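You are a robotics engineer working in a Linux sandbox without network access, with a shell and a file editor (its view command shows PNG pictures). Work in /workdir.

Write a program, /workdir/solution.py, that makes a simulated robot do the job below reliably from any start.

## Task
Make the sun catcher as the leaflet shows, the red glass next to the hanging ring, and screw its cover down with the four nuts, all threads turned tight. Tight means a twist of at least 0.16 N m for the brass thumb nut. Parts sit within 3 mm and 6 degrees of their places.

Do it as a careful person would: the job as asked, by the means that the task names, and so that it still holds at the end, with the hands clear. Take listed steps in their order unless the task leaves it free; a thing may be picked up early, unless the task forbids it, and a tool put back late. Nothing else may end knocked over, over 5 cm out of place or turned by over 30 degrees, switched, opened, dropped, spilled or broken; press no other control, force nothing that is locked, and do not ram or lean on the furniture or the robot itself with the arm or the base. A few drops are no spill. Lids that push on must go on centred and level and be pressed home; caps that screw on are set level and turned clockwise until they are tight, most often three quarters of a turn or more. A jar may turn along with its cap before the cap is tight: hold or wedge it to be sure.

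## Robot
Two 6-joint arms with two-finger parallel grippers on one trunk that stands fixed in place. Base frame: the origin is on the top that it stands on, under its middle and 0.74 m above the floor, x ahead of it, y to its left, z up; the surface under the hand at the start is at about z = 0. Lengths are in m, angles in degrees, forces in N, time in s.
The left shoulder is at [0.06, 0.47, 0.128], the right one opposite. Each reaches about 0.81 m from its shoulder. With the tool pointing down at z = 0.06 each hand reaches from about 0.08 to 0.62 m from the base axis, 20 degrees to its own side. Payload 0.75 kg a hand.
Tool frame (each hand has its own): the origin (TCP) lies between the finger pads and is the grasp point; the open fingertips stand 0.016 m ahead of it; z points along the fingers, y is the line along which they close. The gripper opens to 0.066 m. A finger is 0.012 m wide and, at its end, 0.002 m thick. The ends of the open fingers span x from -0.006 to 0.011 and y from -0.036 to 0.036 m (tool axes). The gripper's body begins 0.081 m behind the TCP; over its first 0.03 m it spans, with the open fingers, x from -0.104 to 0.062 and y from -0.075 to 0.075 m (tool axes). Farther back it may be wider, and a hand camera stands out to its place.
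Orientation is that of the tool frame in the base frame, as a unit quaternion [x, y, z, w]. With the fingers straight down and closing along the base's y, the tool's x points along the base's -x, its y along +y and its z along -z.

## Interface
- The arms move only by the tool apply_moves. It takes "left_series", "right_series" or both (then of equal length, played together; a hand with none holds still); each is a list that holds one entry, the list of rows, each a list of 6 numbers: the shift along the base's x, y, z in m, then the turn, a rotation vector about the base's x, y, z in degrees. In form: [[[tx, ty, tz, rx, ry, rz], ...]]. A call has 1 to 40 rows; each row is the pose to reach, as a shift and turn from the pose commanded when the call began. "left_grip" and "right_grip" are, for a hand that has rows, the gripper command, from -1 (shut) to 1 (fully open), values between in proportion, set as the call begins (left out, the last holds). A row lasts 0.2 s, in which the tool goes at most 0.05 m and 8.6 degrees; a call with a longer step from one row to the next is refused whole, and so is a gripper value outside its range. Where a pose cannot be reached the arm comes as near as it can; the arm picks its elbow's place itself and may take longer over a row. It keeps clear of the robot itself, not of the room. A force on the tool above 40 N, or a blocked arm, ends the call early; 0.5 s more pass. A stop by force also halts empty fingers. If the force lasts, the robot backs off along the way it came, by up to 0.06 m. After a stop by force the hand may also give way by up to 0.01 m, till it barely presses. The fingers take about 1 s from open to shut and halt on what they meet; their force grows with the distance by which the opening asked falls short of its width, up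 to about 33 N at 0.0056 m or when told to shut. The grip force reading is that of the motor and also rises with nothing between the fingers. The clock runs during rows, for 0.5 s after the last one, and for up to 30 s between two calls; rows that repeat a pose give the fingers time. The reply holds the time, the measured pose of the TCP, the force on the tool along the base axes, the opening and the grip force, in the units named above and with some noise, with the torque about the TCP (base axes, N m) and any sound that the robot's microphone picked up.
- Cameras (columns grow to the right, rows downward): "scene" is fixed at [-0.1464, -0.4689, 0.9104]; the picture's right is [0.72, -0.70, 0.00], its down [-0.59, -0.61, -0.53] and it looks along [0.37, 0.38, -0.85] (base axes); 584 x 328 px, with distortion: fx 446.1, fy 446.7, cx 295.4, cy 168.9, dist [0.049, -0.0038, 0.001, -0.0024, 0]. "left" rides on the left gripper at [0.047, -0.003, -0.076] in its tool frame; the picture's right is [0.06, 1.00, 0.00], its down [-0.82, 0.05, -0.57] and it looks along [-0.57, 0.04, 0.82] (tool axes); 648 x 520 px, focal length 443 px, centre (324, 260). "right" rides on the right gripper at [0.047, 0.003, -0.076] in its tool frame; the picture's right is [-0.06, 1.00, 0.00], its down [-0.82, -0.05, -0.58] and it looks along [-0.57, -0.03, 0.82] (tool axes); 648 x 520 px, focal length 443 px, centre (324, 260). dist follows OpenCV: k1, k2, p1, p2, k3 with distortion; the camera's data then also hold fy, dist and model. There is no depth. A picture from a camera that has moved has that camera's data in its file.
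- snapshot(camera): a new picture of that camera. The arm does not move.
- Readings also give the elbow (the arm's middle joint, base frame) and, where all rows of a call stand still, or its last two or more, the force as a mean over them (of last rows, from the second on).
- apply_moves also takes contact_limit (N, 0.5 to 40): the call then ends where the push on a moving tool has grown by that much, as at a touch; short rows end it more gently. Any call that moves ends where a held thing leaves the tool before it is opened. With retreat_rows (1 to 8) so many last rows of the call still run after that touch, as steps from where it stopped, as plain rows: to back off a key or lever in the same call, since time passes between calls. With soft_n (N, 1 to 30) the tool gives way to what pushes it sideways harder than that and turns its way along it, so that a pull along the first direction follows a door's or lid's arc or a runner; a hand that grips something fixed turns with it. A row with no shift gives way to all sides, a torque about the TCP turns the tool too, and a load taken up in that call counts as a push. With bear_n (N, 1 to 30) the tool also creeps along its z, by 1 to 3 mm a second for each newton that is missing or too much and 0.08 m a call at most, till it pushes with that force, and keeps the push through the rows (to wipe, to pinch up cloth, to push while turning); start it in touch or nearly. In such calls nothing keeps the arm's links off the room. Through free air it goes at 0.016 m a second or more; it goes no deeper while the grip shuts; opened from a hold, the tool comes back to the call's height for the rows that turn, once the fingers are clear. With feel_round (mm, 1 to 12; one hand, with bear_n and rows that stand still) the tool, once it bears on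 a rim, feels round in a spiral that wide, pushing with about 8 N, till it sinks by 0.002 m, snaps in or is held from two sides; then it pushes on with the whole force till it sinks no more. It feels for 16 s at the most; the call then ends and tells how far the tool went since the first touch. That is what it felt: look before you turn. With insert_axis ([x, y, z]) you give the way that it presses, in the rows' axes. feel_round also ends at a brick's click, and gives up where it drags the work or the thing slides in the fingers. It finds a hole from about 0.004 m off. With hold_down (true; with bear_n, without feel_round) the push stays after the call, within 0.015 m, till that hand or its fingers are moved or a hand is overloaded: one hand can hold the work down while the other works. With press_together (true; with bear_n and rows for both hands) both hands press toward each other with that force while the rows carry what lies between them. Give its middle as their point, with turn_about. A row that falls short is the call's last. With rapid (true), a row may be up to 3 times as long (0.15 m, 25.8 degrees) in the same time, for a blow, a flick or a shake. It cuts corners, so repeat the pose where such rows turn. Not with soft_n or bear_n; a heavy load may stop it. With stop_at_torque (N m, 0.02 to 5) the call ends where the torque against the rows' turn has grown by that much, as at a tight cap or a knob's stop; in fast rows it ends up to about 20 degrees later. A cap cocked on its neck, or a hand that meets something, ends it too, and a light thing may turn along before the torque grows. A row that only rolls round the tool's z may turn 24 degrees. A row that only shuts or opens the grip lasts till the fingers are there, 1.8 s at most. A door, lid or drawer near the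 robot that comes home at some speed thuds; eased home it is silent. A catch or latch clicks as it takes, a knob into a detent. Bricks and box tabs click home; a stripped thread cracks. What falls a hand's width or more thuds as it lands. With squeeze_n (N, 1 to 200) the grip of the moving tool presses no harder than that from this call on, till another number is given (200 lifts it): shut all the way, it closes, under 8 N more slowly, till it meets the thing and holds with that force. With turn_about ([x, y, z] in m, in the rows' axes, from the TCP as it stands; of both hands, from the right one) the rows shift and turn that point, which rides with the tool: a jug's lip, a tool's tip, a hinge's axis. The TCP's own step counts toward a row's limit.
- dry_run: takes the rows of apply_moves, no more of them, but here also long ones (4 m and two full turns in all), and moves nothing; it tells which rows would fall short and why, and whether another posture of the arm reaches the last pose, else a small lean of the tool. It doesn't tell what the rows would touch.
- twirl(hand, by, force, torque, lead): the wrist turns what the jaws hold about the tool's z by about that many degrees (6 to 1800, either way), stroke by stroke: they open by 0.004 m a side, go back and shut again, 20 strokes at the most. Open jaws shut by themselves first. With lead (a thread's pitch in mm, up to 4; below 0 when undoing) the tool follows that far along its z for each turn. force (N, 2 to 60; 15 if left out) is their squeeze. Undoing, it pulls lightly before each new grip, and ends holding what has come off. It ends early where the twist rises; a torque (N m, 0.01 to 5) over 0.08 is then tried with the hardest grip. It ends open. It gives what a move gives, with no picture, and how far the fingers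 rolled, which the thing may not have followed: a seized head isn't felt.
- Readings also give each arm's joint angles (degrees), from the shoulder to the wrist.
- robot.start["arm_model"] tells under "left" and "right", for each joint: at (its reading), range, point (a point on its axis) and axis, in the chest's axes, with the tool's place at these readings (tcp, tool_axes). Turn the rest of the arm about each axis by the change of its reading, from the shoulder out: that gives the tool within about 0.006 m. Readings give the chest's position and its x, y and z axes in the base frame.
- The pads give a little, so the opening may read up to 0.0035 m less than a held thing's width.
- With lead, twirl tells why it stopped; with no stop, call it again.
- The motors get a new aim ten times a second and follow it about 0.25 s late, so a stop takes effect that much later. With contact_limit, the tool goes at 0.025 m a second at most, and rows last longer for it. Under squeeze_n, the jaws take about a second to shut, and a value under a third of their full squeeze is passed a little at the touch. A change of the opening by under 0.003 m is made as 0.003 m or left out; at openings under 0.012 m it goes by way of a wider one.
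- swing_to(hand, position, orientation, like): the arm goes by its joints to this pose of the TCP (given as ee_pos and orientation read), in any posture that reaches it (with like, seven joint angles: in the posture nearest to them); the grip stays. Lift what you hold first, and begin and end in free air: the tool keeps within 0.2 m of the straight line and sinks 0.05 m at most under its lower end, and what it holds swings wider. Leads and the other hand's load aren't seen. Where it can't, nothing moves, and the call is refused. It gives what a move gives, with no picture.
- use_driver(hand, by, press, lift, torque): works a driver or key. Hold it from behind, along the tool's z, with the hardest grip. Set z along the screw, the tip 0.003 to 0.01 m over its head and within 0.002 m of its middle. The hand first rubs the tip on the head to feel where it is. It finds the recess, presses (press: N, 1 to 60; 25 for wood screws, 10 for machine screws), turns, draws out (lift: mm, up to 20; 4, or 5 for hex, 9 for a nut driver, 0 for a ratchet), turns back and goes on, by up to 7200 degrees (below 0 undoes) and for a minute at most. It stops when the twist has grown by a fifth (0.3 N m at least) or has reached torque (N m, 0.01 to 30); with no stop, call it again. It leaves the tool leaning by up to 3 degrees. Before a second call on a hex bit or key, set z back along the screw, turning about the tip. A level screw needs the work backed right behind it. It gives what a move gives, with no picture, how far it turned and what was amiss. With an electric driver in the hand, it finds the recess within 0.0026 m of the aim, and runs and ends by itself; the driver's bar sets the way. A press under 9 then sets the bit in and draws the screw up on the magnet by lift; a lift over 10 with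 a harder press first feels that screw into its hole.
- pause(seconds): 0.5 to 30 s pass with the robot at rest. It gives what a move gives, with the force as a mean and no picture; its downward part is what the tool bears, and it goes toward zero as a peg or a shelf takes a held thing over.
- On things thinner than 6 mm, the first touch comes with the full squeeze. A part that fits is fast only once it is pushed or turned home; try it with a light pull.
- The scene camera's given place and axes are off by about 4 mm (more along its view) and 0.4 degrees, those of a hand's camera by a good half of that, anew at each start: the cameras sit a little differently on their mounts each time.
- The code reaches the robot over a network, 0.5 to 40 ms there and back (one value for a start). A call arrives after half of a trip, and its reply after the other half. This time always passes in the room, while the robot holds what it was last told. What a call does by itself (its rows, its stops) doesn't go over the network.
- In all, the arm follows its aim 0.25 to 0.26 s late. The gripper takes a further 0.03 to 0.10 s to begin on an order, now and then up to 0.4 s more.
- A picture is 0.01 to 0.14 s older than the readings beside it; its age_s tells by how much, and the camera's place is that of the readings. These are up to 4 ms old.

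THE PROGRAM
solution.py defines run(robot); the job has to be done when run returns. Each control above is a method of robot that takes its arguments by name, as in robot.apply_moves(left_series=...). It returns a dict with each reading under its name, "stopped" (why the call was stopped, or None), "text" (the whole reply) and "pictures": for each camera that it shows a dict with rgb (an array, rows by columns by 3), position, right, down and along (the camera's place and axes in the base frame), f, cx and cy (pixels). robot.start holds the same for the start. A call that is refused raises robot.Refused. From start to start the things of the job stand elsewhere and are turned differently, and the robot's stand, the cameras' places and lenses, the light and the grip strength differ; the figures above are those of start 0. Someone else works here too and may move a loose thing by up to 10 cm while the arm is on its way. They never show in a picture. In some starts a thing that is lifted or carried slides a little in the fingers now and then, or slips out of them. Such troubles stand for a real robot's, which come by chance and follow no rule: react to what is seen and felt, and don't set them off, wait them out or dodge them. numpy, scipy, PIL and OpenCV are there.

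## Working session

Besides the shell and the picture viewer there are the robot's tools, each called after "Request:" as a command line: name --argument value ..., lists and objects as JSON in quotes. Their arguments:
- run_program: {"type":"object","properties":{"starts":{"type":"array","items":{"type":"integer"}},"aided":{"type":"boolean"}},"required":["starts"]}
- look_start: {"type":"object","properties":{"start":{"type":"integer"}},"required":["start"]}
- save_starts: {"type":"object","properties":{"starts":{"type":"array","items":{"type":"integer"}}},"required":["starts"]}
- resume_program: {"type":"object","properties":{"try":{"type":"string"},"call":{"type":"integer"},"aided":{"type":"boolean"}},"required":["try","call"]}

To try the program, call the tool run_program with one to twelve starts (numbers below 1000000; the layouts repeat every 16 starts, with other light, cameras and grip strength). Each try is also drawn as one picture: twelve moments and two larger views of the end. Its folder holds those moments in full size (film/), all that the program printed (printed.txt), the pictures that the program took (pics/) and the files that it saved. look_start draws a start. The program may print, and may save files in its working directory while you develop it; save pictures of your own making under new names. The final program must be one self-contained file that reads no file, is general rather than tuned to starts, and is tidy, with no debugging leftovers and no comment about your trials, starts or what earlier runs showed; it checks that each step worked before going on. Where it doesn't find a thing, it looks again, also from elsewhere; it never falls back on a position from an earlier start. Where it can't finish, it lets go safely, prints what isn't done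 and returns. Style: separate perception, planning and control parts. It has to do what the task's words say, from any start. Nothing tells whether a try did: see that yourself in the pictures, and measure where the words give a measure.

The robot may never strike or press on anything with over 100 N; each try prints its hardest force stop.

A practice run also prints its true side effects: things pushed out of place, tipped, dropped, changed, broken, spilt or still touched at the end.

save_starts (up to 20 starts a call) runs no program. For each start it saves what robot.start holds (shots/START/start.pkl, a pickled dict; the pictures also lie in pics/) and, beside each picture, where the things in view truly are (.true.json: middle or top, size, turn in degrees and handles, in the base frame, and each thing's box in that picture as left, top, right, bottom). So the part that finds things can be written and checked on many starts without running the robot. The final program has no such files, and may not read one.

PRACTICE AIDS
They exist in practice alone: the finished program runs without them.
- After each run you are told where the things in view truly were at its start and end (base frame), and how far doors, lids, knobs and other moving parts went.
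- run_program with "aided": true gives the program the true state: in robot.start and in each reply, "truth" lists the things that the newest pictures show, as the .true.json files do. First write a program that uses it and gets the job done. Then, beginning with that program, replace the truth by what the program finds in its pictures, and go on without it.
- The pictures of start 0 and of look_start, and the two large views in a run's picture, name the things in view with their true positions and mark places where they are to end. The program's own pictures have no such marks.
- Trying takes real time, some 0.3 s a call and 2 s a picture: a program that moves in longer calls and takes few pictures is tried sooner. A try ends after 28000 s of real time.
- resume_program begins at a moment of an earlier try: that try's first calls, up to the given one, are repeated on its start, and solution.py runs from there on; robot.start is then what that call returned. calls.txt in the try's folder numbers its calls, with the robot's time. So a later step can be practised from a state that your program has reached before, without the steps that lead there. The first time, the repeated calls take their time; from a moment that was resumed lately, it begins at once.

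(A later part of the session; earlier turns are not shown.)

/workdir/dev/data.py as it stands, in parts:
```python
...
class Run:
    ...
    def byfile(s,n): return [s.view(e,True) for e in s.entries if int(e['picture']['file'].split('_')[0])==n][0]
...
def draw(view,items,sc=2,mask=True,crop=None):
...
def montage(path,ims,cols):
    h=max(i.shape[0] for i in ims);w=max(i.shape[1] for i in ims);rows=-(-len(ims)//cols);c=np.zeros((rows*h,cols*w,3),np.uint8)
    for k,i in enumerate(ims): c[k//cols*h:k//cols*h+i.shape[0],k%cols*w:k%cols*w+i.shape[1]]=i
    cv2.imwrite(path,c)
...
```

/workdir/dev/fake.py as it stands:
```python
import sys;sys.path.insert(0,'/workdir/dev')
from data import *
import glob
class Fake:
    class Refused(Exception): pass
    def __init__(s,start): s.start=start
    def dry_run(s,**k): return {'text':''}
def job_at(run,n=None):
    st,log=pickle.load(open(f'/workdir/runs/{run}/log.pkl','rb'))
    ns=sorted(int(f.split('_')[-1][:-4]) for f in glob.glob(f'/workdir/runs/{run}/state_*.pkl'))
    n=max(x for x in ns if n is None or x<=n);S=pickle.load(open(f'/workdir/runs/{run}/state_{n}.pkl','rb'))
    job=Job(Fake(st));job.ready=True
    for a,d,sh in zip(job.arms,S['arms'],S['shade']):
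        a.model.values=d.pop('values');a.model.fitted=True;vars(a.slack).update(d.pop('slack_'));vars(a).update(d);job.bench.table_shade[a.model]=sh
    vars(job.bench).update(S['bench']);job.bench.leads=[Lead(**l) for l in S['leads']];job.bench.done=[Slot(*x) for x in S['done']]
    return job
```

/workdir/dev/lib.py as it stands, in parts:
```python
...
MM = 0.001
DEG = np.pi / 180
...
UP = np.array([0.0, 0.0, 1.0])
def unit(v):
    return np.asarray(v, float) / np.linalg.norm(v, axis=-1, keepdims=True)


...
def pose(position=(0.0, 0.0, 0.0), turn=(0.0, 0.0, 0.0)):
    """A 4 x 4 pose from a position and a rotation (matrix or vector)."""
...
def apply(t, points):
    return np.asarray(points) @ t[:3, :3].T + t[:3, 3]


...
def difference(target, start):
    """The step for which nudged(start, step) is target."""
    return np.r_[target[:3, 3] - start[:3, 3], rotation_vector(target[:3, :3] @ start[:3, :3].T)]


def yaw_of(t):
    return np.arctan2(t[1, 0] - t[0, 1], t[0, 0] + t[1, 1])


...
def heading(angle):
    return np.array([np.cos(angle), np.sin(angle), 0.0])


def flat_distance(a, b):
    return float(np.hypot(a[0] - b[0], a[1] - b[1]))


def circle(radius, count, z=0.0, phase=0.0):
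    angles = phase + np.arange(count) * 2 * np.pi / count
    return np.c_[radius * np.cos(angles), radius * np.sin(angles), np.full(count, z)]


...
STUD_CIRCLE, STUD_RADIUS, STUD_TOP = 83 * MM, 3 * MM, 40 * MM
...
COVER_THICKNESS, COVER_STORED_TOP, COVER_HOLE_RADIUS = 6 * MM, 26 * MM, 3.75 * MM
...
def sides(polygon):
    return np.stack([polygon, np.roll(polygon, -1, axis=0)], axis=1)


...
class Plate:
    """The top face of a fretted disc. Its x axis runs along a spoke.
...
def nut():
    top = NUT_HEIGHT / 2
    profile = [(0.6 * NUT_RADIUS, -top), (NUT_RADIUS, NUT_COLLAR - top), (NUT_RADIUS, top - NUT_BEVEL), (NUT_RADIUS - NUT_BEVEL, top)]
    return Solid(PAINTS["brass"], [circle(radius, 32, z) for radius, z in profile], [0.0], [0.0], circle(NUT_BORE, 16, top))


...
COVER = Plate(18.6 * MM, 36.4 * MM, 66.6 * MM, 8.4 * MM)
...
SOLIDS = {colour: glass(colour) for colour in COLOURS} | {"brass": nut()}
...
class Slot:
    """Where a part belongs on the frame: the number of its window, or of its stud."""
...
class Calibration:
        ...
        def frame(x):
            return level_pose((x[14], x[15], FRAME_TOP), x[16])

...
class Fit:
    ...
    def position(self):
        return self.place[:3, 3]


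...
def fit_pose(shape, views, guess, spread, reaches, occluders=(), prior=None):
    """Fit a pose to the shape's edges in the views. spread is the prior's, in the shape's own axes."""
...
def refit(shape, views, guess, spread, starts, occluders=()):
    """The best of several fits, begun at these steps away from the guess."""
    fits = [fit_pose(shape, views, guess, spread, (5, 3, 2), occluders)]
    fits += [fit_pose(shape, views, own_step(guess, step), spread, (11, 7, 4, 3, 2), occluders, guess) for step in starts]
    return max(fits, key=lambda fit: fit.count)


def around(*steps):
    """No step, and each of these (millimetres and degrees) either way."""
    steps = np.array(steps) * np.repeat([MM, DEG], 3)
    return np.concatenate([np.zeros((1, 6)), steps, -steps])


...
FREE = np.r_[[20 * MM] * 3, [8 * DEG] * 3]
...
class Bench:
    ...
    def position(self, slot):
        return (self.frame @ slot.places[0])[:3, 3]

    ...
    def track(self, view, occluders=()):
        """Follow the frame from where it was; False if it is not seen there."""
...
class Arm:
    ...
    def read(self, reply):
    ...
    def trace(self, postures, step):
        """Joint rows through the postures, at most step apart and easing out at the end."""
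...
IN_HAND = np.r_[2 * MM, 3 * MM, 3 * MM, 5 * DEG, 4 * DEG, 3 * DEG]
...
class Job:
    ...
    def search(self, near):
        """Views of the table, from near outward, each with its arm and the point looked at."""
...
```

```bash
cd /workdir && python - <<'E'
import sys;sys.path.insert(0,'dev')
from fake import *
r=Run('025_start15');job=job_at('025_start15',565);b=job.bench
fits={e['files'][0]:e['place'] for e in r.log if e['kind']=='fit'}
ims=[]
for n in (636,638):
    v=r.byfile(n);nut=fits[v.file];f0=b.frame
    occ=[apply(nut,SOLIDS['brass'].corners)]
    ok=b.track(v,occ);print(n,ok,difference(b.frame,f0)*U,b.frame[:3,3]*1e3,yaw_of(b.frame)/DEG)
    plate,off=b.top
    f=fit_pose(plate,[v],b.frame@off,FREE,(5,3,2),occ);print('free',difference(f.place,b.frame@off)*U,f.support,f.count,np.sqrt(np.diag(f.covariance))*U)
    stud=b.position(Slot('brass',1));print('stud',stud*1e3,'nut',nut[:3,3]*1e3)
    S=sides(circle(3*MM,12))
    ims.append(draw(v,[(plate,b.frame@off),(SOLIDS['brass'],nut),(S,pose(np.r_[stud[:2],.04]))],1.5))
    print([(t['name'],t['centre'],t['yaw']) for t in v.entry['truth'] if 'frame' in t['name'] or 'sun' in t['name'] or 'nut' in t['name'] or 'cover' in t['name']])
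montage('/tmp/a.png',ims,2)
E
```

```text
636 True [-0.97 -0.17  1.14 -0.14  0.09  1.26] [295.14   9.45  13.05] 1.8397590800533237
free [-0.08  0.38  0.66  0.33  0.02 -0.2 ] 0.728 273 [0.04 0.05 0.09 0.06 0.07 0.07]
stud [234.56  66.17  34.6 ] nut [235.36  67.58  56.72]
[('round pocket frame', [0.312, 0.013, 0.02], -88.0), ('amber glass sun', [0.302, 0.012, 0.012], 69.0), ('fretted cover', [0.302, 0.012, 0.024], -88.0), ('brass thumb nut', [0.24, 0.07, 0.056], -79.0), ('brass thumb nut', [0.244, -0.048, 0.034], -15.0), ('brass thumb nut', [0.358, 0.073, 0.034], 59.0)]
638 True [-0.53  0.7   0.59  0.14  0.14 -0.18] [294.62  10.14  13.65] 1.6569395363022128
free [-0.12  0.61  0.7   0.25  0.17 -0.41] 0.7458563535911602 270 [0.05 0.06 0.09 0.06 0.06 0.06]
stud [234.27  67.    35.48] nut [234.04  66.71  49.3 ]
[('round pocket frame', [0.312, 0.013, 0.02], -88.0), ('amber glass sun', [0.302, 0.012, 0.012], 69.0), ('fretted cover', [0.302, 0.012, 0.024], -88.0), ('brass thumb nut', [0.238, 0.07, 0.049], -76.0), ('brass thumb nut', [0.244, -0.048, 0.034], -15.0), ('brass thumb nut', [0.358, 0.073, 0.034], 59.0)]
```

View /tmp/a.png

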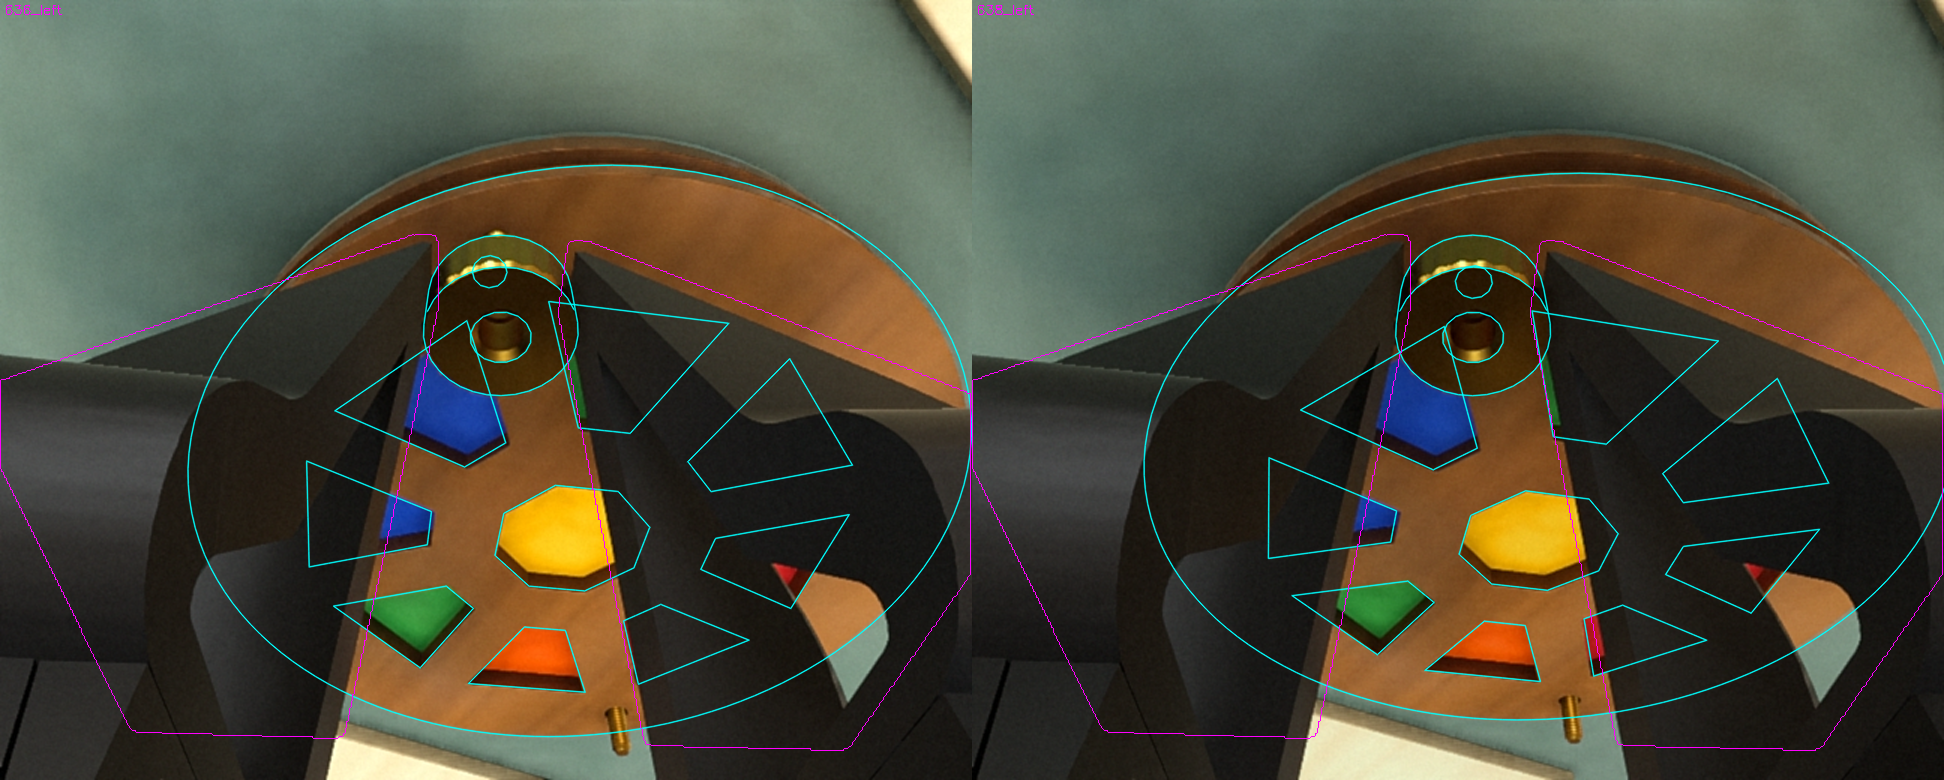

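```bash
cd /workdir && cat dev/lib.py; cat > dev/stud_err.py <<'E'
import sys;sys.path.insert(0,'/workdir/dev')
from fake import *
import re,os
def cases(name):
    r=Run(name);out=[]
    marks=[];slot=None
    lines=open(f'/workdir/runs/{name}/trace.txt').read().splitlines()
    fits={e['files'][0]:e['place'] for e in r.log if e['kind']=='fit'}
    for i,l in enumerate(lines):
        m=re.match(r' *(\d+) +[\d.]+ +bring . brass(\d)',l)
        if not m: continue
        n,k=int(m[1]),int(m[2]);files=[]
        for l2 in lines[i+1:]:
            if re.search('set_down|confirm|press|roll|recover|find_frame',l2): break
            f=re.search(r'refit #(\d+)',l2)
            if f: files.append(int(f[1]))
        if len(files)>1: out.append((n,k,files))
    for n,k,files in out:
        job=job_at(name,n);vs=[r.byfile(f) for f in files]
        yield name,n,k,job,vs,[fits[v.file] for v in vs]
def err(job,k,vs,nuts):
    b=job.bench;res=[]
    for v,nut in zip(vs,nuts):
        ok=b.track(v,[apply(nut,SOLIDS['brass'].corners)])
    est=(nut[:3,3]-b.position(Slot('brass',k)))
    T=v.entry['truth'];c=[t for t in T if 'cover' in t['name']][0];N=min((t for t in T if 'nut' in t['name']),key=lambda t:np.linalg.norm(np.array(t['centre'])-nut[:3,3]))
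    studs=[np.array(c['centre'])+heading((c['yaw']+45+90*j)*DEG)*STUD_CIRCLE for j in range(4)]
    s=min(studs,key=lambda s:flat_distance(s,N['centre']));s[2]=.0335
    e=est-(np.array(N['centre'])-s);out=unit((s-c['centre'])*[1,1,0])
    return ok,e@out*1e3,np.cross(out,e)[2]*1e3,e[2]*1e3,b.frame[2,3]*1e3,(v.eye-s)@out*1e3
if __name__=='__main__':
    R=[]
    for name in sorted(os.listdir('/workdir/runs')):
        if name.startswith('025'):
            for name,n,k,job,vs,nuts in cases(name):
                x=err(job,k,vs,nuts);R.append(x[1:5]);print(name,n,k,vs[-1].file,x[0],np.round(x[1:],1),flush=True)
    R=np.array(R);print(R.mean(0),R.std(0),np.abs(R[:,:2]).max(0))
E
python dev/stud_err.py
```

```text
"""Assemble the sun catcher: glass into the frame, cover over the studs, four nuts tight.

The file has five parts: geometry, the shapes of the parts, perception, planning and
control. The job at the end strings them together in the leaflet's order.
"""

import contextlib
import itertools
from dataclasses import dataclass
from functools import cached_property

import cv2
import numpy as np
from scipy.optimize import least_squares
from scipy.spatial.transform import Rotation

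MM = 0.001
DEG = np.pi / 180


class Trouble(Exception):
    """A step did not work out."""


class GivingUp(Exception):
    """A step did not work out however often it was tried."""


# ======================================================================
# Geometry
# ======================================================================

UP = np.array([0.0, 0.0, 1.0])


def unit(v):
    return np.asarray(v, float) / np.linalg.norm(v, axis=-1, keepdims=True)


def rotation(vector):
    return cv2.Rodrigues(np.asarray(vector, float))[0]


def rotation_vector(matrix):
    return Rotation.from_matrix(matrix[:3, :3]).as_rotvec()


def rotation_toward(axis):
    """The least turn that brings the z axis to this direction."""
    axis = unit(axis)
    normal = np.array([-axis[1], axis[0], 0.0])
    return rotation(normal * np.arctan2(np.linalg.norm(normal), axis[2]) / max(np.linalg.norm(normal), 1e-12))


def pose(position=(0.0, 0.0, 0.0), turn=(0.0, 0.0, 0.0)):
    """A 4 x 4 pose from a position and a rotation (matrix or vector)."""
    turn = np.asarray(turn, float)
    result = np.eye(4)
    result[:3, :3] = turn if turn.ndim == 2 else rotation(turn)
    result[:3, 3] = position
    return result


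def level_pose(position, yaw):
    return pose(position, (0.0, 0.0, yaw))


def inverse(t):
    return pose(-t[:3, :3].T @ t[:3, 3], t[:3, :3].T)


def apply(t, points):
    return np.asarray(points) @ t[:3, :3].T + t[:3, 3]


def shifted(t, shift):
    return pose(t[:3, 3] + shift, t[:3, :3])


def nudged(t, step):
    """The pose shifted by step[:3] and turned about its own origin by step[3:]."""
    return pose(t[:3, 3] + step[:3], rotation(step[3:]) @ t[:3, :3])


def difference(target, start):
    """The step for which nudged(start, step) is target."""
    return np.r_[target[:3, 3] - start[:3, 3], rotation_vector(target[:3, :3] @ start[:3, :3].T)]


def yaw_of(t):
    return np.arctan2(t[1, 0] - t[0, 1], t[0, 0] + t[1, 1])


def tilt_of(t):
    return np.arccos(np.clip(t[2, 2], -1.0, 1.0))


def wrap(angle, period=2 * np.pi):
    return (angle + period / 2) % period - period / 2


def heading(angle):
    return np.array([np.cos(angle), np.sin(angle), 0.0])


def flat_distance(a, b):
    return float(np.hypot(a[0] - b[0], a[1] - b[1]))


def circle(radius, count, z=0.0, phase=0.0):
    angles = phase + np.arange(count) * 2 * np.pi / count
    return np.c_[radius * np.cos(angles), radius * np.sin(angles), np.full(count, z)]


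def hand_pose(position, yaw, pitch=0.0):
    """Fingers down, the camera looking toward yaw; a pitch above 0 steepens its view."""
    down = np.diag([-1.0, 1.0, -1.0])
    return pose(position, rotation((0, 0, yaw)) @ rotation((0, pitch, 0)) @ down)


class Kinematics:
    """The nominal chain of one arm."""

    JOINTS = [0, 1, 3, 4, 5, 6]
    MARGIN = np.radians([6.0, 4.0, 7.0, 6.0, 4.0, 9.0])

    def __init__(self, start, side):
        model, chest = start["arm_model"][side], np.array(start["chest position"])
        self.home = np.radians(model["at"])[self.JOINTS]
        self.points = np.array(model["point"])[self.JOINTS] + chest
        self.axes = unit(np.array(model["axis"])[self.JOINTS])
        self.limits = np.radians(model["range"])[self.JOINTS]
        tool_axes = Rotation.from_matrix(np.array(model["tool_axes"]).T).as_matrix()
        self.tool = pose(np.array(model["tcp"]) + chest, tool_axes)
        self.shoulder = self.points[1]
        self.clockwise = -np.sign(self.axes[5, 2])

    def chain(self, q):
        """The tool's pose, and each joint's axis and a point on it."""
        turn, shift = np.eye(3), np.zeros(3)
        axes, points = np.empty((6, 3)), np.empty((6, 3))
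        for i, angle in enumerate(q - self.home):
            axes[i], points[i] = turn @ self.axes[i], turn @ self.points[i] + shift
            turn = turn @ rotation(self.axes[i] * angle)
            shift = points[i] - turn @ self.points[i]
        return pose(shift, turn) @ self.tool, axes, points

    def forward(self, q):
        return self.chain(q)[0]

    def jacobian(self, q):
        tool, axes, points = self.chain(q)
        return tool, np.vstack([np.cross(axes, tool[:3, 3] - points).T, axes.T])

    def levers(self, q):
        """How far out the wrist hangs from the shoulder and from the elbow."""
        _, axes, points = self.chain(q)
        result = np.zeros(6)
        for i in (1, 2):
            result[i] = np.cross(points[4] - points[i], -UP) @ axes[i]
        return result

    def solve(self, target, seed):
        """The joints near seed that give target, or None. Limits are not checked."""
        q = np.array(seed, float)
        for _ in range(60):
            tool, jacobian = self.jacobian(q)
            error = difference(target, tool)
            if np.abs(error).max() < 2e-6:
                return q
            step = np.linalg.solve(jacobian.T @ jacobian + 1e-6 * np.eye(6), jacobian.T @ error)
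            q += step * min(1.0, 0.4 / np.abs(step).max())
        return None

    def seed(self, target):
        """A rough elbow-up posture for a downward target."""
        q = self.home.copy()
        now, wanted = self.tool[:3, 3] - self.shoulder, target[:3, 3] - self.shoulder
        swing = wrap(np.arctan2(wanted[1], wanted[0]) - np.arctan2(now[1], now[0]))
        q[0] += swing * np.sign(self.axes[0, 2])
        roll = wrap(rotation_vector(target[:3, :3] @ self.forward(q)[:3, :3].T)[2])
        q[5] = wrap(q[5] - roll * self.clockwise)
        return q

    def between(self, first, last, share):
        """A posture on the way: round the shoulder and about the wrist by the joints, else in a straight line."""
        middle = first + share * (last - first)
        ends = [self.forward(np.r_[middle[0], q[1:5], middle[5]]) for q in (first, last)]
        q = self.solve(nudged(ends[0], share * difference(ends[1], ends[0])), middle)
        return middle if q is None else q

    def rolled(self, q, wrist):
        """The posture with the wrist at this angle, counted clockwise from above."""
        return np.r_[q[:5], self.clockwise * wrist]

    def allowed(self, q, share=1.0):
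        """Whether the joints keep this share of their margins from their limits."""
        return bool(np.all((q > self.limits[:, 0] + share * self.MARGIN) & (q < self.limits[:, 1] - share * self.MARGIN)))


# ======================================================================
# The shapes and colours of the parts
# ======================================================================

FULL_OPENING = 0.066
FINGER_TIP = 16 * MM  # ahead of the TCP
PAD_MIDDLE = 3 * MM  # along the tool's x

PLATE_RADIUS = 95 * MM
FRAME_TOP = 12 * MM
POCKET_FLOOR = 3 * MM
STUD_CIRCLE, STUD_RADIUS, STUD_TOP = 83 * MM, 3 * MM, 40 * MM
RING_CIRCLE, RING_RADIUS = 105 * MM, 11 * MM
COVER_THICKNESS, COVER_STORED_TOP, COVER_HOLE_RADIUS = 6 * MM, 26 * MM, 3.75 * MM
GLASS_HEIGHT, GLASS_BEVEL, GLASS_BEVEL_HEIGHT = 18 * MM, 1.2 * MM, 1.8 * MM
COVER_TOP = POCKET_FLOOR + GLASS_HEIGHT + COVER_THICKNESS
WEDGE_INNER, WEDGE_OUTER, SUN_APOTHEM = 34 * MM, 69 * MM, 21 * MM
WEDGE_MIDDLE = (WEDGE_INNER + WEDGE_OUTER) / 2
NUT_RADIUS, NUT_HEIGHT, NUT_BORE, NUT_BEVEL, NUT_COLLAR = 11.15 * MM, 13 * MM, 4.4 * MM, 0.5 * MM, 3 * MM
THREAD_PITCH, THREAD_LENGTH = 1 * MM, 6 * MM  # a nut slides down its stud to this far above the cover
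LEAFLET_WIDTH, LEAFLET_DEPTH, LEAFLET_HEIGHT = 0.42, 0.193, 0.265
EIGHTH = np.pi / 4


def ramp(x):
    return np.clip(x + 0.5, 0.0, 1.0)


@dataclass(frozen=True)
class Paint:
    """A range of hues (degrees) and of saturations."""

    hues: tuple
    saturations: tuple
    darkest: float = 0.12
    shaded_walls: bool = False

    def likeness(self, hsv):
        middle, half = np.mean(self.hues), np.ptp(self.hues) / 2
        hue = ramp((half - np.abs(wrap(hsv[..., 0] - middle, 360))) / (2 + 0.2 * half))
        saturation = ramp((hsv[..., 1] - self.saturations[0]) / 0.1) * ramp((self.saturations[1] - hsv[..., 1]) / 0.08)
        return hue * saturation * ramp((hsv[..., 2] - self.darkest) / 0.06)


PAINTS = {
    "red": Paint((-14, 10), (0.5, 1.1)),
    "orange": Paint((11, 25), (0.72, 1.1), 0.3),
    "amber": Paint((34, 54), (0.65, 1.1), 0.3),
    "green": Paint((90, 135), (0.42, 1.1)),
    "blue": Paint((208, 245), (0.45, 1.1)),
    "brass": Paint((29, 56), (0.55, 1.1)),
    "wood": Paint((17, 34), (0.5, 0.92), shaded_walls=True),
}


def octagon(apothem, z=0.0, phase=0.0):
    return circle(apothem / np.cos(EIGHTH / 2), 8, z, phase)


def trapezoid(inner, outer, half_spoke, z=0.0):
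    """One eighth of the ring between two radii, along x, less half a spoke on either side."""
    near, far = np.array([inner, outer]) * np.tan(EIGHTH / 2) - half_spoke / np.cos(EIGHTH / 2)
    return np.array([[inner, -near, z], [outer, -far, z], [outer, far, z], [inner, near, z]])


def sides(polygon):
    return np.stack([polygon, np.roll(polygon, -1, axis=0)], axis=1)


def outside_by(polygon, points):
    """Roughly how far points lie outside a convex, anticlockwise polygon, seen from above."""
    normals = unit(np.cross(np.roll(polygon, -1, axis=0) - polygon, UP))
    return (points @ normals.T - (polygon * normals).sum(axis=1)).max(axis=-1)


class Plate:
    """The top face of a fretted disc. Its x axis runs along a spoke.

    Windows 0 to 7 go round from that spoke and window 8 is in the middle. Glass stands
    out of those that are filled.
    """

    paint = PAINTS["wood"]
    area = np.pi * PLATE_RADIUS ** 2

    def __init__(self, apothem, inner, outer, half_spoke, filled=()):
        window = trapezoid(inner, outer, half_spoke)
        self.windows = [apply(level_pose((0, 0, 0), (k + 0.5) * EIGHTH), window) for k in range(8)] + [octagon(apothem)]
        self.filled = [self.windows[k] for k in filled]
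        self.rim = circle(PLATE_RADIUS, 120)
        self.corners = self.rim[::5] - COVER_THICKNESS * UP
        whole = np.concatenate([sides(w[::-1]) for w in self.windows])
        cuts = np.linspace(whole[:, 0], whole[:, 1], 7, axis=1)
        self.all_edges = np.concatenate([sides(self.rim), np.stack([cuts[:, :-1], cuts[:, 1:]], axis=2).reshape(-1, 2, 3)])

    def edges(self, eye):
        """The edges to look for from eye, each with the part on its left."""
        middles = self.all_edges.mean(axis=1)
        sight = middles + (eye - middles) / max(eye[2], 0.03) * np.array([5 * MM, 9 * MM])[:, None, None]
        clear = np.ones(len(middles), bool)
        for window in self.filled:
            clear &= (outside_by(window, sight) > 0.8 * MM).all(axis=0)
        return self.all_edges[clear]


class Solid:
    """A prism with a bevel round its top, and its origin in its middle.

    rings are its outlines from the foot up to the bevel and on top; hole is that of a bore.
    turns are guesses at its yaw, one of which is near whichever way it lies, and
    flanks are the directions of the side faces on which it may come to stand.
    """

    def __init__(self, paint, rings, turns, flanks, hole=np.empty((0, 3))):
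        self.paint, self.corners = paint, np.concatenate(rings)
        tilts = [np.zeros(3)] + [heading(k * np.pi / 3) * 22 * DEG for k in range(6)]
        self.attitudes = [rotation(tilt) @ rotation(yaw * UP) for yaw in turns for tilt in tilts]
        self.attitudes += [rotation(yaw * UP) @ rotation((0, np.pi / 2, 0)) @ rotation(-flank * UP)
                           for yaw in np.radians(np.arange(0, 360, 15)) for flank in flanks]
        self.creases = np.concatenate([sides(ring) for ring in rings[1:]])
        below = np.concatenate(rings[:-1])
        self.facing = unit(np.cross(self.creases[:, 1] - self.creases[:, 0], self.creases[:, 0] - below))
        self.drop = np.linalg.norm(np.cross(unit(self.creases[:, 1] - self.creases[:, 0]), self.creases[:, 0] - below), axis=1)
        self.hole = sides(hole[::-1])
        self.height = np.ptp(self.corners[:, 2])
        moments = cv2.moments((rings[-2][:, :2] / MM).astype(np.float32))
        self.area = moments["m00"] * MM ** 2
        self.centroid = np.array([moments["m10"], moments["m01"], 0.0]) / moments["m00"] * MM

    def silhouette(self, eye):
        rays = (self.corners - eye) @ rotation_toward(eye)
        hull = cv2.convexHull((rays[:, :2] / -rays[:, 2:] * 1000).astype(np.float32), returnPoints=False)
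        return sides(self.corners[hull.ravel()])

    def edges(self, eye):
        """The silhouette, and each crease that has a face wide enough to see below it."""
        if eye[2] < self.height:
            return self.silhouette(eye)
        sight = eye - self.creases[:, 0]
        width = self.drop * (self.facing * sight).sum(axis=1) / (sight ** 2).sum(axis=1)
        return np.concatenate([self.silhouette(eye), self.creases[width > 0.008], self.hole])


def glass(colour, sunk=0.0):
    """The sun or a wedge, less its sunk foot. The x axis runs square to two parallel faces, outward for a wedge."""
    top = GLASS_HEIGHT / 2
    rings = []
    for z, inset in ((sunk - top, 0.0), (top - GLASS_BEVEL_HEIGHT, 0.0), (top, GLASS_BEVEL)):
        if colour == "amber":
            rings.append(octagon(SUN_APOTHEM - inset, z, EIGHTH / 2))
        else:
            rings.append(trapezoid(WEDGE_INNER + inset, WEDGE_OUTER - inset, 6 * MM + inset, z) - [WEDGE_MIDDLE, 0, 0])
    period, flanks = (45, [0]) if colour == "amber" else (360, [0, 112.5, -112.5])
    return Solid(PAINTS[colour], rings, np.radians(np.arange(0, period, 15)), np.radians(flanks))


def nut():
    top = NUT_HEIGHT / 2
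    profile = [(0.6 * NUT_RADIUS, -top), (NUT_RADIUS, NUT_COLLAR - top), (NUT_RADIUS, top - NUT_BEVEL), (NUT_RADIUS - NUT_BEVEL, top)]
    return Solid(PAINTS["brass"], [circle(radius, 32, z) for radius, z in profile], [0.0], [0.0], circle(NUT_BORE, 16, top))


def frame_with(filled):
    return Plate(21.6 * MM, 33.4 * MM, 69.6 * MM, 5.4 * MM, filled)


FRAME = frame_with(())
COVER = Plate(18.6 * MM, 36.4 * MM, 66.6 * MM, 8.4 * MM)
WEDGES = ("red", "orange", "green", "blue")
COLOURS = ("amber", *WEDGES)
SOLIDS = {colour: glass(colour) for colour in COLOURS} | {"brass": nut()}
SEATED = {colour: glass(colour, FRAME_TOP - POCKET_FLOOR) for colour in COLOURS} | {"brass": nut()}


def finger_corners(opening, side):
    """Corners of one finger's hull in the tool frame; side is 1 or -1."""
    corners = np.array([[9, 0, 16], [9, 2, 16], [-2, 0, 16], [-2, 2, 16],
                        [20, 6, -40], [20, 27, -40], [-22.5, 6, -40], [-22.5, 27, -40]]) * MM
    return (corners + [0, opening / 2, 0]) * [1, side, 1]
< truncated lines 380-1981 >
...M)
            self.hover(arm, place, rim - 5 * MM, step=0.004, free=False)
            if self.offset(arm, place)[2] > rim - 2.5 * MM:
                arm.press(bear_n=6, feel_round=4, insert_axis=[0, 0, -1])
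            if self.offset(arm, place)[2] < rim - 2.5 * MM:
                return
            arm.rise(22 * MM)
        raise Trouble("it does not go in")

    def confirm(self, slot, arm=None):
        """Whether the slot's part is seen in its place, if need be from other sides. arm is one that is there."""
        views, noes = [], 0
        while noes < 3 and len(views) < 5:
            position = self.bench.position(slot)
            if views or arm is None:
                arm = arm or self.planner.arm_for(position)
                views.append(self.look_at(arm, position, NEAR if slot == COVER_SLOT else CLOSE, views))
            else:
                views.append(arm.look())
            if self.bench.track(views[-1]):
                verdict = self.bench.sits(views[-1], slot)
                if verdict:
                    return True
                noes += verdict is not None
            elif len(views) == 2:
                self.find_frame(self.bench.frame[:3, 3])
        self.bench.done.remove(slot)
        self.last_seen = self.bench.position(slot)
        self.bench.add_lead(Lead(slot.kind, self.last_seen, 0.0))
        return False

    def fetch(self, slot):
        """Bring a part to above the slot, by way of the table if it needs righting, another grip or the other hand."""
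        for _ in range(6):
            arm, lying = self.seek(slot)
            self.take(arm, slot, lying)
            place = self.bring(arm, slot, arm)
            if place is not None:
                return arm, place
            self.set_down(arm, self.bench.position(slot))
        raise Trouble("neither hand reaches its place")

    def seat_glass(self, slot):
        arm, place = self.fetch(slot)
        self.enter(arm, arm, place, FRAME_TOP - POCKET_FLOOR)
        arm.sink(self.offset(arm, place)[2])
        arm.let_go()
        return arm

    def watch_frame(self, watcher):
        """Point a camera at the frame from beside it."""
        for _ in range(2):
            if self.bench.track(self.look_at(watcher, self.bench.frame[:3, 3], ASIDE)):
                return
            self.find_frame(self.bench.frame[:3, 3])
        raise Trouble("the frame does not stay in sight")

    def lay_cover(self, slot):
        """The cover hides the frame from the hand that holds it, so the other hand watches."""
        arm, lying = self.seek(slot)
        watcher = next(other for other in self.arms if other is not arm)
        self.watch_frame(watcher)
        self.take(arm, slot, lying)
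        place = self.bring(arm, slot, watcher)
        if place is None:
            raise Trouble("the hand does not reach the frame with it")
        self.enter(arm, watcher, place, STUD_TOP - POCKET_FLOOR - GLASS_HEIGHT)
        arm.sink(self.offset(arm, place)[2] - 3 * MM)
        arm.let_go(12 * MM)
        return arm

    def start_nut(self, slot):
        """Slide a nut down its stud and give it the first turn."""
        arm, place = self.fetch(slot)
        self.enter(arm, arm, place, NUT_HEIGHT)
        arm.sink(self.offset(arm, place)[2] - THREAD_LENGTH + 1 * MM)
        start = arm.wrist
        arm.roll(self.planner.spare_roll(arm), 8 * DEG, 1.5 * MM, stop_at_torque=SNUG)
        self.gaps[slot] = THREAD_LENGTH - (arm.wrist - start) / TURN * THREAD_PITCH
        arm.let_go(NUT_SPARE, 35 * MM)
        return arm

    def put(self, slot):
        """Put the slot's part in, unless it is there already; True if it is then seen in its place."""
        arm = None
        if slot not in self.bench.done:
            arm = {"cover": self.lay_cover, "brass": self.start_nut}.get(slot.kind, self.seat_glass)(slot)
            self.bench.done.append(slot)
        return self.confirm(slot, arm)

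    def check_glass(self):
        """Look all the glass over once more before it is covered."""
        arm = self.planner.arm_for(self.bench.frame[:3, 3])
        doubtful, views = list(GLASS_SLOTS), []
        while doubtful and len(views) < 2:
            views.append(self.look_at(arm, self.bench.frame[:3, 3], NEAR, views))
            if self.bench.track(views[-1]):
                doubtful = [slot for slot in doubtful if not self.bench.sits(views[-1], slot)]
        for slot in doubtful:
            self.persist(self.put, slot)
        return True

    # ---- turning the nuts

    def go_to_nut(self, slot, span):
        """Bring a hand above the nut; return the arm and the wrist angles between which it can turn there."""
        seat = self.bench.position(slot)
        arm = min(self.arms, key=lambda arm: flat_distance(arm.tool[:3, 3], seat))
        there = flat_distance(arm.tool[:3, 3], seat) < 0.015
        if not there:
            arm = self.planner.arm_for(seat)
            self.give_way_to(arm)
        (low, high), route = self.planner.sweep(arm, seat, span)
        if not (there and low - 10 * DEG < arm.wrist < high + 10 * DEG):
            arm.follow(route, opening=2 * NUT_RADIUS + NUT_SPARE)
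        return arm, low, high

    def sight_nut(self, arm, slot):
        view = arm.look()
        self.bench.track(view)
        nut = self.bench.nut_on_stud(view, slot)
        if nut is None:
            self.find_frame(self.bench.frame[:3, 3])
            self.persist(self.put, slot)
            raise Trouble("the nut was not where it was expected")
        return nut

    def grip_nut(self, arm, slot, pad):
        """Come down round the nut and grip it, with it at pad along the tool's x; return its gap as seen."""
        nut = self.sight_nut(arm, slot)
        seat = self.bench.position(slot)
        target = self.planner.astride(np.r_[nut[:2], seat[2]], arm.tool) @ pose((-pad, 0, 0))
        if flat_distance(arm.tool[:3, 3], target[:3, 3]) > 6 * MM:
            arm.settle(shifted(target, 0.02 * UP), np.array([2.0, 2.0, 3.0]) * MM, step=0.01)
        arm.settle(target, np.array([0.8, 0.8, 1.3]) * MM, tries=3, step=0.006)
        arm.grip(0.0)
        if abs(arm.opening - 2 * NUT_RADIUS) > 4 * MM:
            arm.grip(2 * NUT_RADIUS + NUT_SPARE)
            raise Trouble("the fingers did not close on the nut")
        return nut[2] - seat[2]

    def stroke(self, arm, slot, start, by):
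        """Turn the nut from this wrist angle on; return its gap as seen before, and whether it came to bear."""
        arm.wind(start)
        gap = self.grip_nut(arm, slot, 1 * MM)
        start = arm.wrist
        bears = arm.roll(by, 10 * DEG, by / TURN * THREAD_PITCH, stop_at_torque=SNUG)
        self.gaps[slot] -= (arm.wrist - start) / TURN * THREAD_PITCH
        arm.let_go(NUT_SPARE, 28 * MM)
        return gap, bears

    def run_down(self, slot):
        """Spin the nut down to just above the cover, which one nut alone would lever up."""
        arm, low, high = self.go_to_nut(slot, TURN)
        lags, stops = [0.0], 0
        for _ in range(int(10 * TURN / (high - low))):
            expected = self.gaps[slot]
            rest = (expected - LOOSE_GAP) / THREAD_PITCH * TURN
            if rest < 45 * DEG:
                return True
            gap, bears = self.stroke(arm, slot, low, min(rest, high - low))
            stops = stops + 1 if bears else 0
            if stops > 1 and gap < 1.5 * MM:
                return True
            lags.append(gap - expected)
            if min(lags[-2:]) > 2 * MM:
                self.gaps[slot] += min(lags[-2:])
                lags.append(0.0)
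        raise Trouble("the nut does not go down its thread")

    def tighten(self, slot):
        """Turn the nut with the hardest grip until the twist shows that it is tight."""
        self.tight.pop(slot, None)
        arm, low, high = self.go_to_nut(slot, 195 * DEG)
        twists = []
        while len(twists) < 50:
            arm.wind(low)
            arm.feel_friction()
            self.grip_nut(arm, slot, PAD_MIDDLE)
            for twist in arm.twists(high):
                twists.append(twist)
                if shows_tight(twists):
                    self.tight[slot] = np.argmax(np.greater(twists, TIGHT)) * arm.TWIST_STEP
                    break
            arm.let_go(NUT_SPARE, 28 * MM)
            if slot in self.tight:
                return True
        raise Trouble(f"the twist stays under {max(twists):.2f} N m")

    def tighten_all(self):
        """Go over the nuts crosswise, and again until none has been eased by tightening the others."""
        for rounds in range(1, 6):
            for slot in NUT_SLOTS:
                self.persist(self.tighten, slot)
            if rounds >= 3 and max(self.tight.values()) < 50 * DEG:
                break

    # ---- keeping at it

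    def recover(self):
        """After trouble: bring the fingers clear, put down what they hold and look for what they lost."""
        for arm in self.arms:
            lost = arm.load is not None and not arm.holds
            if lost:
                self.last_seen = (arm.tool @ arm.load.held)[:3, 3] * [1, 1, 0]
                self.bench.add_lead(Lead(arm.load.part.kind, self.last_seen + 0.012 * UP, 0.7))
                arm.load = None
            if arm.load is None and arm.squeeze > 10:
                arm.grip(arm.opening + 8 * MM)
            if self.planner.raised(arm.tool, arm.load)[2, 3] > arm.tool[2, 3] + 0.01:
                arm.rise(0.045)
            if lost:
                self.look_at(arm, self.last_seen, NEAR + WIDE)
        for arm in self.arms:
            if arm.load:
                self.set_down(arm, self.bench.frame[:3, 3])

    def persist(self, step, *slot):
        """Try a step until it reports success."""
        name = step.__name__.replace("_", " ") + "".join(f" {each}" for each in slot)
        self.last_seen, self.failed_grips = None, []
        for _ in range(self.TRIES):
            try:
                if any(arm.load for arm in self.arms):
                    self.recover()
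                if step(*slot):
                    return
                print(f"{name}: it is not seen in its place")
            except Trouble as trouble:
                print(f"{name}: {trouble}")
                with contextlib.suppress(Trouble):
                    self.recover()
        raise GivingUp(name)

    def carry_out(self):
        self.persist(self.get_ready)
        for slot in GLASS_SLOTS:
            self.persist(self.put, slot)
        self.persist(self.check_glass)
        self.persist(self.put, COVER_SLOT)
        for slot in NUT_SLOTS:
            self.persist(self.put, slot)
            self.persist(self.run_down, slot)
        self.tighten_all()

    def stand_clear(self):
        """Leave nothing in the fingers, and both hands away from the work."""
        with contextlib.suppress(Trouble):
            self.recover()
        for arm in self.arms:
            with contextlib.suppress(Trouble):
                if arm.load:
                    arm.press(rows=30, bear_n=2, insert_axis=[0, 0, -1])
                    arm.let_go()
                self.park(arm)

    def report(self):
        missing = [f"{slot} is not in place" for slot in [*GLASS_SLOTS, COVER_SLOT, *NUT_SLOTS] if slot not in self.bench.done]
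        loose = [f"{slot} is not tight" for slot in NUT_SLOTS if slot in self.bench.done and slot not in self.tight]
        print("Not done: " + "; ".join(missing + loose) if missing or loose else "The sun catcher is assembled and its nuts are tight.")


def run(robot):
    job = Job(robot)
    try:
        job.carry_out()
    except GivingUp as step:
        print(f"Giving up at this step: {step}")
    finally:
        job.stand_clear()
        job.report()
025_start10 476 0 528_right.png True [-0.3 -1.   1.  12.1 10.5]
025_start10 560 2 619_left.png True [-2.1  0.1 -0.6 13.2 36.2]
025_start10 697 1 757_left.png True [  0.2  -0.9   1.2  11.8 -14. ]
025_start10 806 3 871_right.png True [ 0.6  0.6  0.3 12.2 32.8]
025_start12 502 0 554_left.png True [-0.1  0.5  1.6 11.5 -1.3]
025_start12 586 2 640_left.png True [  0.3   0.6   0.8  11.6 -10.9]
025_start12 664 1 721_left.png True [-1.  -1.3 -0.6 13.6 39.4]
025_start12 742 3 804_left.png True [ 0.1  0.7  0.6 11.9 -7.7]
025_start15 425 0 474_left.png True [ 0.2  0.3  0.7 12.5  2.3]
025_start15 503 2 557_left.png True [  0.1  -0.4   1.4  11.1 -13.5]
025_start15 580 1 638_left.png True [-3.4 -0.9 -1.7 13.6 57. ]
025_start15 786 1 850_left.png True [-0.4 -0.1  0.2 11.9 45.8]
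025_start15 1173 3 1245_right.png True [-0.8 -1.   0.9 11.6 -4.9]
025_start16 444 0 494_left.png True [ 1.2 -0.3  0.6 12.2 41. ]
025_start16 534 2 589_left.png True [ -0.3  -0.9   1.1  11.7 -50.1]
025_start16 614 1 677_left.png True [ -0.3  -0.    0.8  12.  -28.6]
025_start16 764 3 830_left.png True [-0.   1.   0.3 12.3  8.4]
025_start17 447 0 496_left.png True [  0.4  -1.7   1.2  11.2 -21.2]
025_start17 526 2 580_left.png True [-0.7  0.7  1.2 12.1  4.9]
025_start17 627 1 685_right.png True [-0.2  0.4  1.1 12.  -4.8]
025_start17 707 3 768_left.png True [ 0.6  0.8  1.3 11.6 46. ]
025_start18 459 0 509_left.png True [ 0.1  0.7  1.1 11.1 -4.8]
025_start18 536 2 594_left.png True [-0.4 -0.5  1.5 12.3 -6.8]
025_start18 618 1 678_left.png True [-0.6 -1.2  0.9 12.5 54.8]
025_start18 755 3 818_left.png True [ -0.2   0.2   0.5  11.6 -47. ]
025_start19 523 0 581_left.png True [ -0.2  -1.    0.9  11.2 -12.4]
025_start19 616 2 676_left.png True [ -0.3   0.7   1.7  12.4 -17.4]
025_start19 719 1 781_right.png True [-0.2  0.   0.4 11.9 25.4]
025_start19 826 3 895_left.png True [ 0.5 -0.   0.7 12.3 50.5]
025_start20 497 0 547_left.png True [-0.  -0.3  1.1 12.1  0.7]
025_start20 575 2 634_left.png True [ -0.1  -0.    1.6  11.5 -13.8]
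025_start20 657 1 716_left.png True [-0.1 -0.6  0.7 12.3 46.5]
025_start20 760 3 825_right.png True [-0.4 -0.2 -0.2 12.2  8.8]
025_start21 506 0 558_left.png True [-0.2  0.5  0.8 11.3 -1.7]
025_start21 588 2 645_left.png True [ -0.6  -0.5   1.   11.8 -20.4]
025_start21 687 1 750_left.png True [-0.4  0.   0.3 12.1 39.9]
025_start21 795 3 862_left.png True [ -0.4   1.7   0.7  11.9 -37.9]
025_start29 462 0 514_left.png True [ 1.3  0.8  1.  12.1 39.7]
025_start29 551 2 611_left.png True [ 1.   0.6  0.7 12.5 37.4]
025_start29 656 1 718_left.png True [ 0.   1.6  1.4 11.2  5.2]
025_start29 735 3 799_left.png True [ -1.2  -0.7   1.4  12.1 -29.8]
025_start7 480 0 532_right.png True [ 0.1  0.2  0.3 12.4  2.4]
025_start7 565 2 626_left.png True [-0.2 -0.4  0.8 12.1 39.3]
025_start7 659 1 720_left.png True [ 0.3  0.5  1.4 11.7  7.7]
025_start7 786 3 851_right.png True [ 0.6 -0.4  0.8 11.8 45.6]
025_start8 465 0 519_left.png True [-0.3  0.5  1.6 11.7  2.7]
025_start8 547 2 608_left.png True [ -1.4  -0.3   1.   12.1 -15.6]
025_start8 644 1 703_left.png True [-0.3 -0.9  0.9 11.7 42.2]
025_start8 750 3 813_right.png True [ 0.4 -1.4  0.8 12.1 -5.8]
[-0.19 -0.06  0.8  12.  ] [0.76 0.76 0.62 0.53] [3.39 1.75]
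```

```bash
cd /workdir && cat dev/ed.py | head -20; cat dev/build.py; cat > /tmp/v.py <<'E'
import sys;sys.path.insert(0,'/workdir/dev')
from stud_err import *
import lib,copy
C=[c for name in sorted(os.listdir('/workdir/runs')) if name.startswith('025') for c in cases(name)]
old=Plate.edges
def make(mode):
    def edges(self,eye):
        E=old(self,eye);rim=E[:120];m=rim.mean(axis=1);s=eye-m
        width=COVER_THICKNESS*(unit(m)*s).sum(axis=1)/(s**2).sum(axis=1)
        w=width>0.004
        if mode=='both': return np.concatenate([E,rim[w]-COVER_THICKNESS*UP])
        if mode=='drop': return np.concatenate([rim[~w],E[120:]])
        if mode=='foot': return np.concatenate([rim[~w],rim[w]-COVER_THICKNESS*UP,E[120:]])
        return E
    return edges
for mode in sys.argv[1:]:
    Plate.edges=make(mode);R=[];bad=[]
    for name,n,k,job,vs,nuts in C:
        f=job.bench.frame.copy();x=err(job,k,vs,nuts);job.bench.frame=f;R.append(x[1:])
        if not x[0] or abs(x[4]-12)>1 or np.hypot(x[1],x[2])>1.9: bad.append((name,vs[-1].file,x[0],np.round(x[1:],1)))
    R=np.array(R);o=R[:,4]>20;print(mode,'outside',R[o,:4].mean(0),R[o,:4].std(0),'inside',R[~o,:4].mean(0),R[~o,:4].std(0))
    for b in bad: print('  ',*b)
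E
python /tmp/v.py old both drop foot
```

```text
def sub(path,*pairs):
    path='/workdir/'+path;s=open(path).read()
    for a,b in pairs:
        assert s.count(a)==1,(path,a,s.count(a));s=s.replace(a,b)
    open(path,'w').write(s)
def between(path,a,b=None):
    s=open('/workdir/'+path).read();i=s.index(a);return s[i:s.index(b,i)] if b else s[i:]
import sys,glob
s='\n\n'.join(open(f).read().rstrip('\n')+'\n' for f in sorted(glob.glob('/workdir/src/*.py')))
open('/workdir/dev/lib.py','w').write(s)
if len(sys.argv)>1:
    s+=open('/workdir/dev/harness.py').read()
    for f in sys.argv[1:]:
        if f!='-': s+='\n'+open(f).read()
compile(s,'solution.py','exec')
open('/workdir/solution.py','w').write(s)
old outside [-0.17 -0.17  0.39 12.34] [1.16 0.64 0.71 0.58] inside [-0.2  -0.    1.02 11.82] [0.41 0.82 0.42 0.4 ]
   025_start10 619_left.png True [-2.1  0.1 -0.6 13.2 36.2]
   025_start12 721_left.png True [-1.  -1.3 -0.6 13.6 39.4]
   025_start15 638_left.png True [-3.4 -0.9 -1.7 13.6 57. ]
both outside [ 0.14 -0.08  0.59 12.14] [0.79 0.6  0.42 0.36] inside [-0.2  -0.03  1.02 11.81] [0.41 0.82 0.42 0.39]
   025_start10 619_left.png True [-2.1  0.1 -0.7 13.2 36.2]
drop outside [-0.05 -0.17  0.47 12.26] [0.65 0.59 0.42 0.25] inside [-0.2  -0.03  1.03 11.81] [0.41 0.82 0.42 0.39]
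foot outside [ 0.11 -0.12  0.56 12.17] [0.71 0.58 0.51 0.4 ] inside [-0.19 -0.03  1.03 11.8 ] [0.41 0.82 0.4  0.39]
   025_start7 851_right.png True [-1.5 -0.8 -1.1 13.4 45.6]
```

```bash
cd /workdir && cat > /tmp/v2.py <<'E'
import sys;sys.path.insert(0,'/workdir/dev')
from fake import *
import os,re
old=Plate.edges
def drop(self,eye):
    E=old(self,eye);rim=E[:120];m=rim.mean(axis=1);s=eye-m
    w=COVER_THICKNESS*(unit(m)*s).sum(axis=1)/(s**2).sum(axis=1)>0.004
    return np.concatenate([rim[~w],E[120:]])
for name in sorted(os.listdir('/workdir/runs')):
    if not name.startswith('025'): continue
    r=Run(name);F=[e for e in r.log if e['kind']=='fit' and e['shape']==['cover']]
    for e in (F[0],F[-1]):
        v=r.byfile(int(e['files'][0].split('_')[0]));out=[]
        for f in (old,drop):
            Plate.edges=f;out.append(refit(COVER,[v],e['guess'],IN_HAND,around((3,0,0,0,0,0),(0,3,0,0,0,0),(0,0,3,0,0,0))))
        print(name,v.file,'cover',difference(out[1].place,out[0].place)*U,[(round(o.support,2),o.count) for o in out],end=' ')
    # frame in the last view
    n=int(re.findall(r'(\d+) +[\d.]+ +lay_cover',open(f'/workdir/runs/{name}/trace.txt').read())[0]);b=job_at(name,n).bench;f0=b.frame;o=[]
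    for f in (old,drop):
        Plate.edges=f;b.frame=f0;ok=b.track(v,[apply(F[-1]['place'],COVER.corners)]);o.append(b.frame)
    print('frame',ok,difference(*o[::-1])*U)
E
python /tmp/v2.py 2>&1 | sed 's/np.float64//g'
```

```text
025_start10 442_left.png cover [0. 0. 0. 0. 0. 0.] [((0.74), 406), ((0.74), 406)] 025_start10 461_right.png cover [ 0.01 -0.06  0.02  0.02  0.05  0.01] [((0.83), 376), ((0.79), 297)] frame False [-0.82  0.02  1.43 -0.    0.04 -0.03]
025_start12 493_left.png cover [0. 0. 0. 0. 0. 0.] [((0.81), 471), ((0.81), 471)] 025_start12 504_right.png cover [-0.01 -0.12  0.05  0.    0.05  0.04] [((0.83), 370), ((0.79), 296)] frame True [ 0.19  0.36 -0.19 -0.02 -0.02  0.02]
025_start15 433_left.png cover [0. 0. 0. 0. 0. 0.] [((0.8), 458), ((0.8), 458)] 025_start15 445_right.png cover [-0.06 -0.25  0.08  0.01  0.05  0.05] [((0.78), 355), ((0.75), 283)] frame True [ 0.14  0.15 -0.13 -0.08  0.03 -0.02]
025_start16 454_left.png cover [0. 0. 0. 0. 0. 0.] [((0.84), 467), ((0.84), 467)] 025_start16 465_right.png cover [ 0.1   0.11 -0.04 -0.01  0.03 -0.02] [((0.89), 402), ((0.86), 325)] frame True [ 0.24  0.42 -0.24 -0.12 -0.01 -0.05]
025_start17 451_left.png cover [0. 0. 0. 0. 0. 0.] [((0.8), 460), ((0.8), 460)] 025_start17 464_right.png cover [ 0.17 -0.02  0.01  0.01  0.11  0.03] [((0.81), 362), ((0.77), 285)] frame False [ 0.51 -0.64  0.05 -0.19 -0.07  0.58]
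025_start18 467_left.png cover [0. 0. 0. 0. 0. 0.] [((0.77), 438), ((0.77), 438)] 025_start18 480_right.png cover [ 0.08  0.02 -0.    0.    0.02 -0.03] [((0.86), 392), ((0.81), 308)] frame True [ 0.55  0.54 -0.19 -0.01  0.07 -0.23]
025_start19 523_left.png cover [0. 0. 0. 0. 0. 0.] [((0.79), 453), ((0.79), 453)] 025_start19 535_right.png cover [ 0.07  0.05 -0.01  0.    0.04  0.05] [((0.83), 373), ((0.78), 295)] frame False [-0.08  1.93  0.51 -0.09 -0.   -0.76]
025_start20 490_left.png cover [0. 0. 0. 0. 0. 0.] [((0.82), 442), ((0.82), 442)] 025_start20 509_right.png cover [ 0.02 -0.05  0.03  0.01  0.05  0.02] [((0.81), 366), ((0.77), 289)] frame True [ 0.23  0.37 -0.19 -0.09  0.07  0.04]
025_start21 515_left.png cover [0. 0. 0. 0. 0. 0.] [((0.75), 422), ((0.75), 422)] 025_start21 528_right.png cover [ 0.08  0.04 -0.02  0.03  0.04  0.  ] [((0.83), 381), ((0.81), 309)] frame True [ 0.28  0.45 -0.29 -0.12 -0.05 -0.03]
025_start29 460_left.png cover [0. 0. 0. 0. 0. 0.] [((0.79), 470), ((0.79), 470)] 025_start29 481_right.png cover [ 0.07  0.07 -0.02 -0.02  0.05  0.07] [((0.78), 358), ((0.75), 284)] frame False [-1.83 -0.02  0.15 -0.02  0.03  0.94]
025_start7 458_left.png cover [0. 0. 0. 0. 0. 0.] [((0.83), 462), ((0.83), 462)] 025_start7 473_right.png cover [-0.02 -0.07  0.03 -0.01  0.04  0.03] [((0.91), 404), ((0.9), 331)] frame True [ 0.5   0.39 -0.29 -0.11  0.06 -0.21]
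025_start8 466_left.png cover [0. 0. 0. 0. 0. 0.] [((0.7), 396), ((0.7), 396)] 025_start8 476_right.png cover [ 0.12  0.02 -0.01 -0.03  0.1   0.01] [((0.78), 348), ((0.73), 272)] frame False [-0.35  0.81  0.4  -0.14 -0.23  0.25]
```

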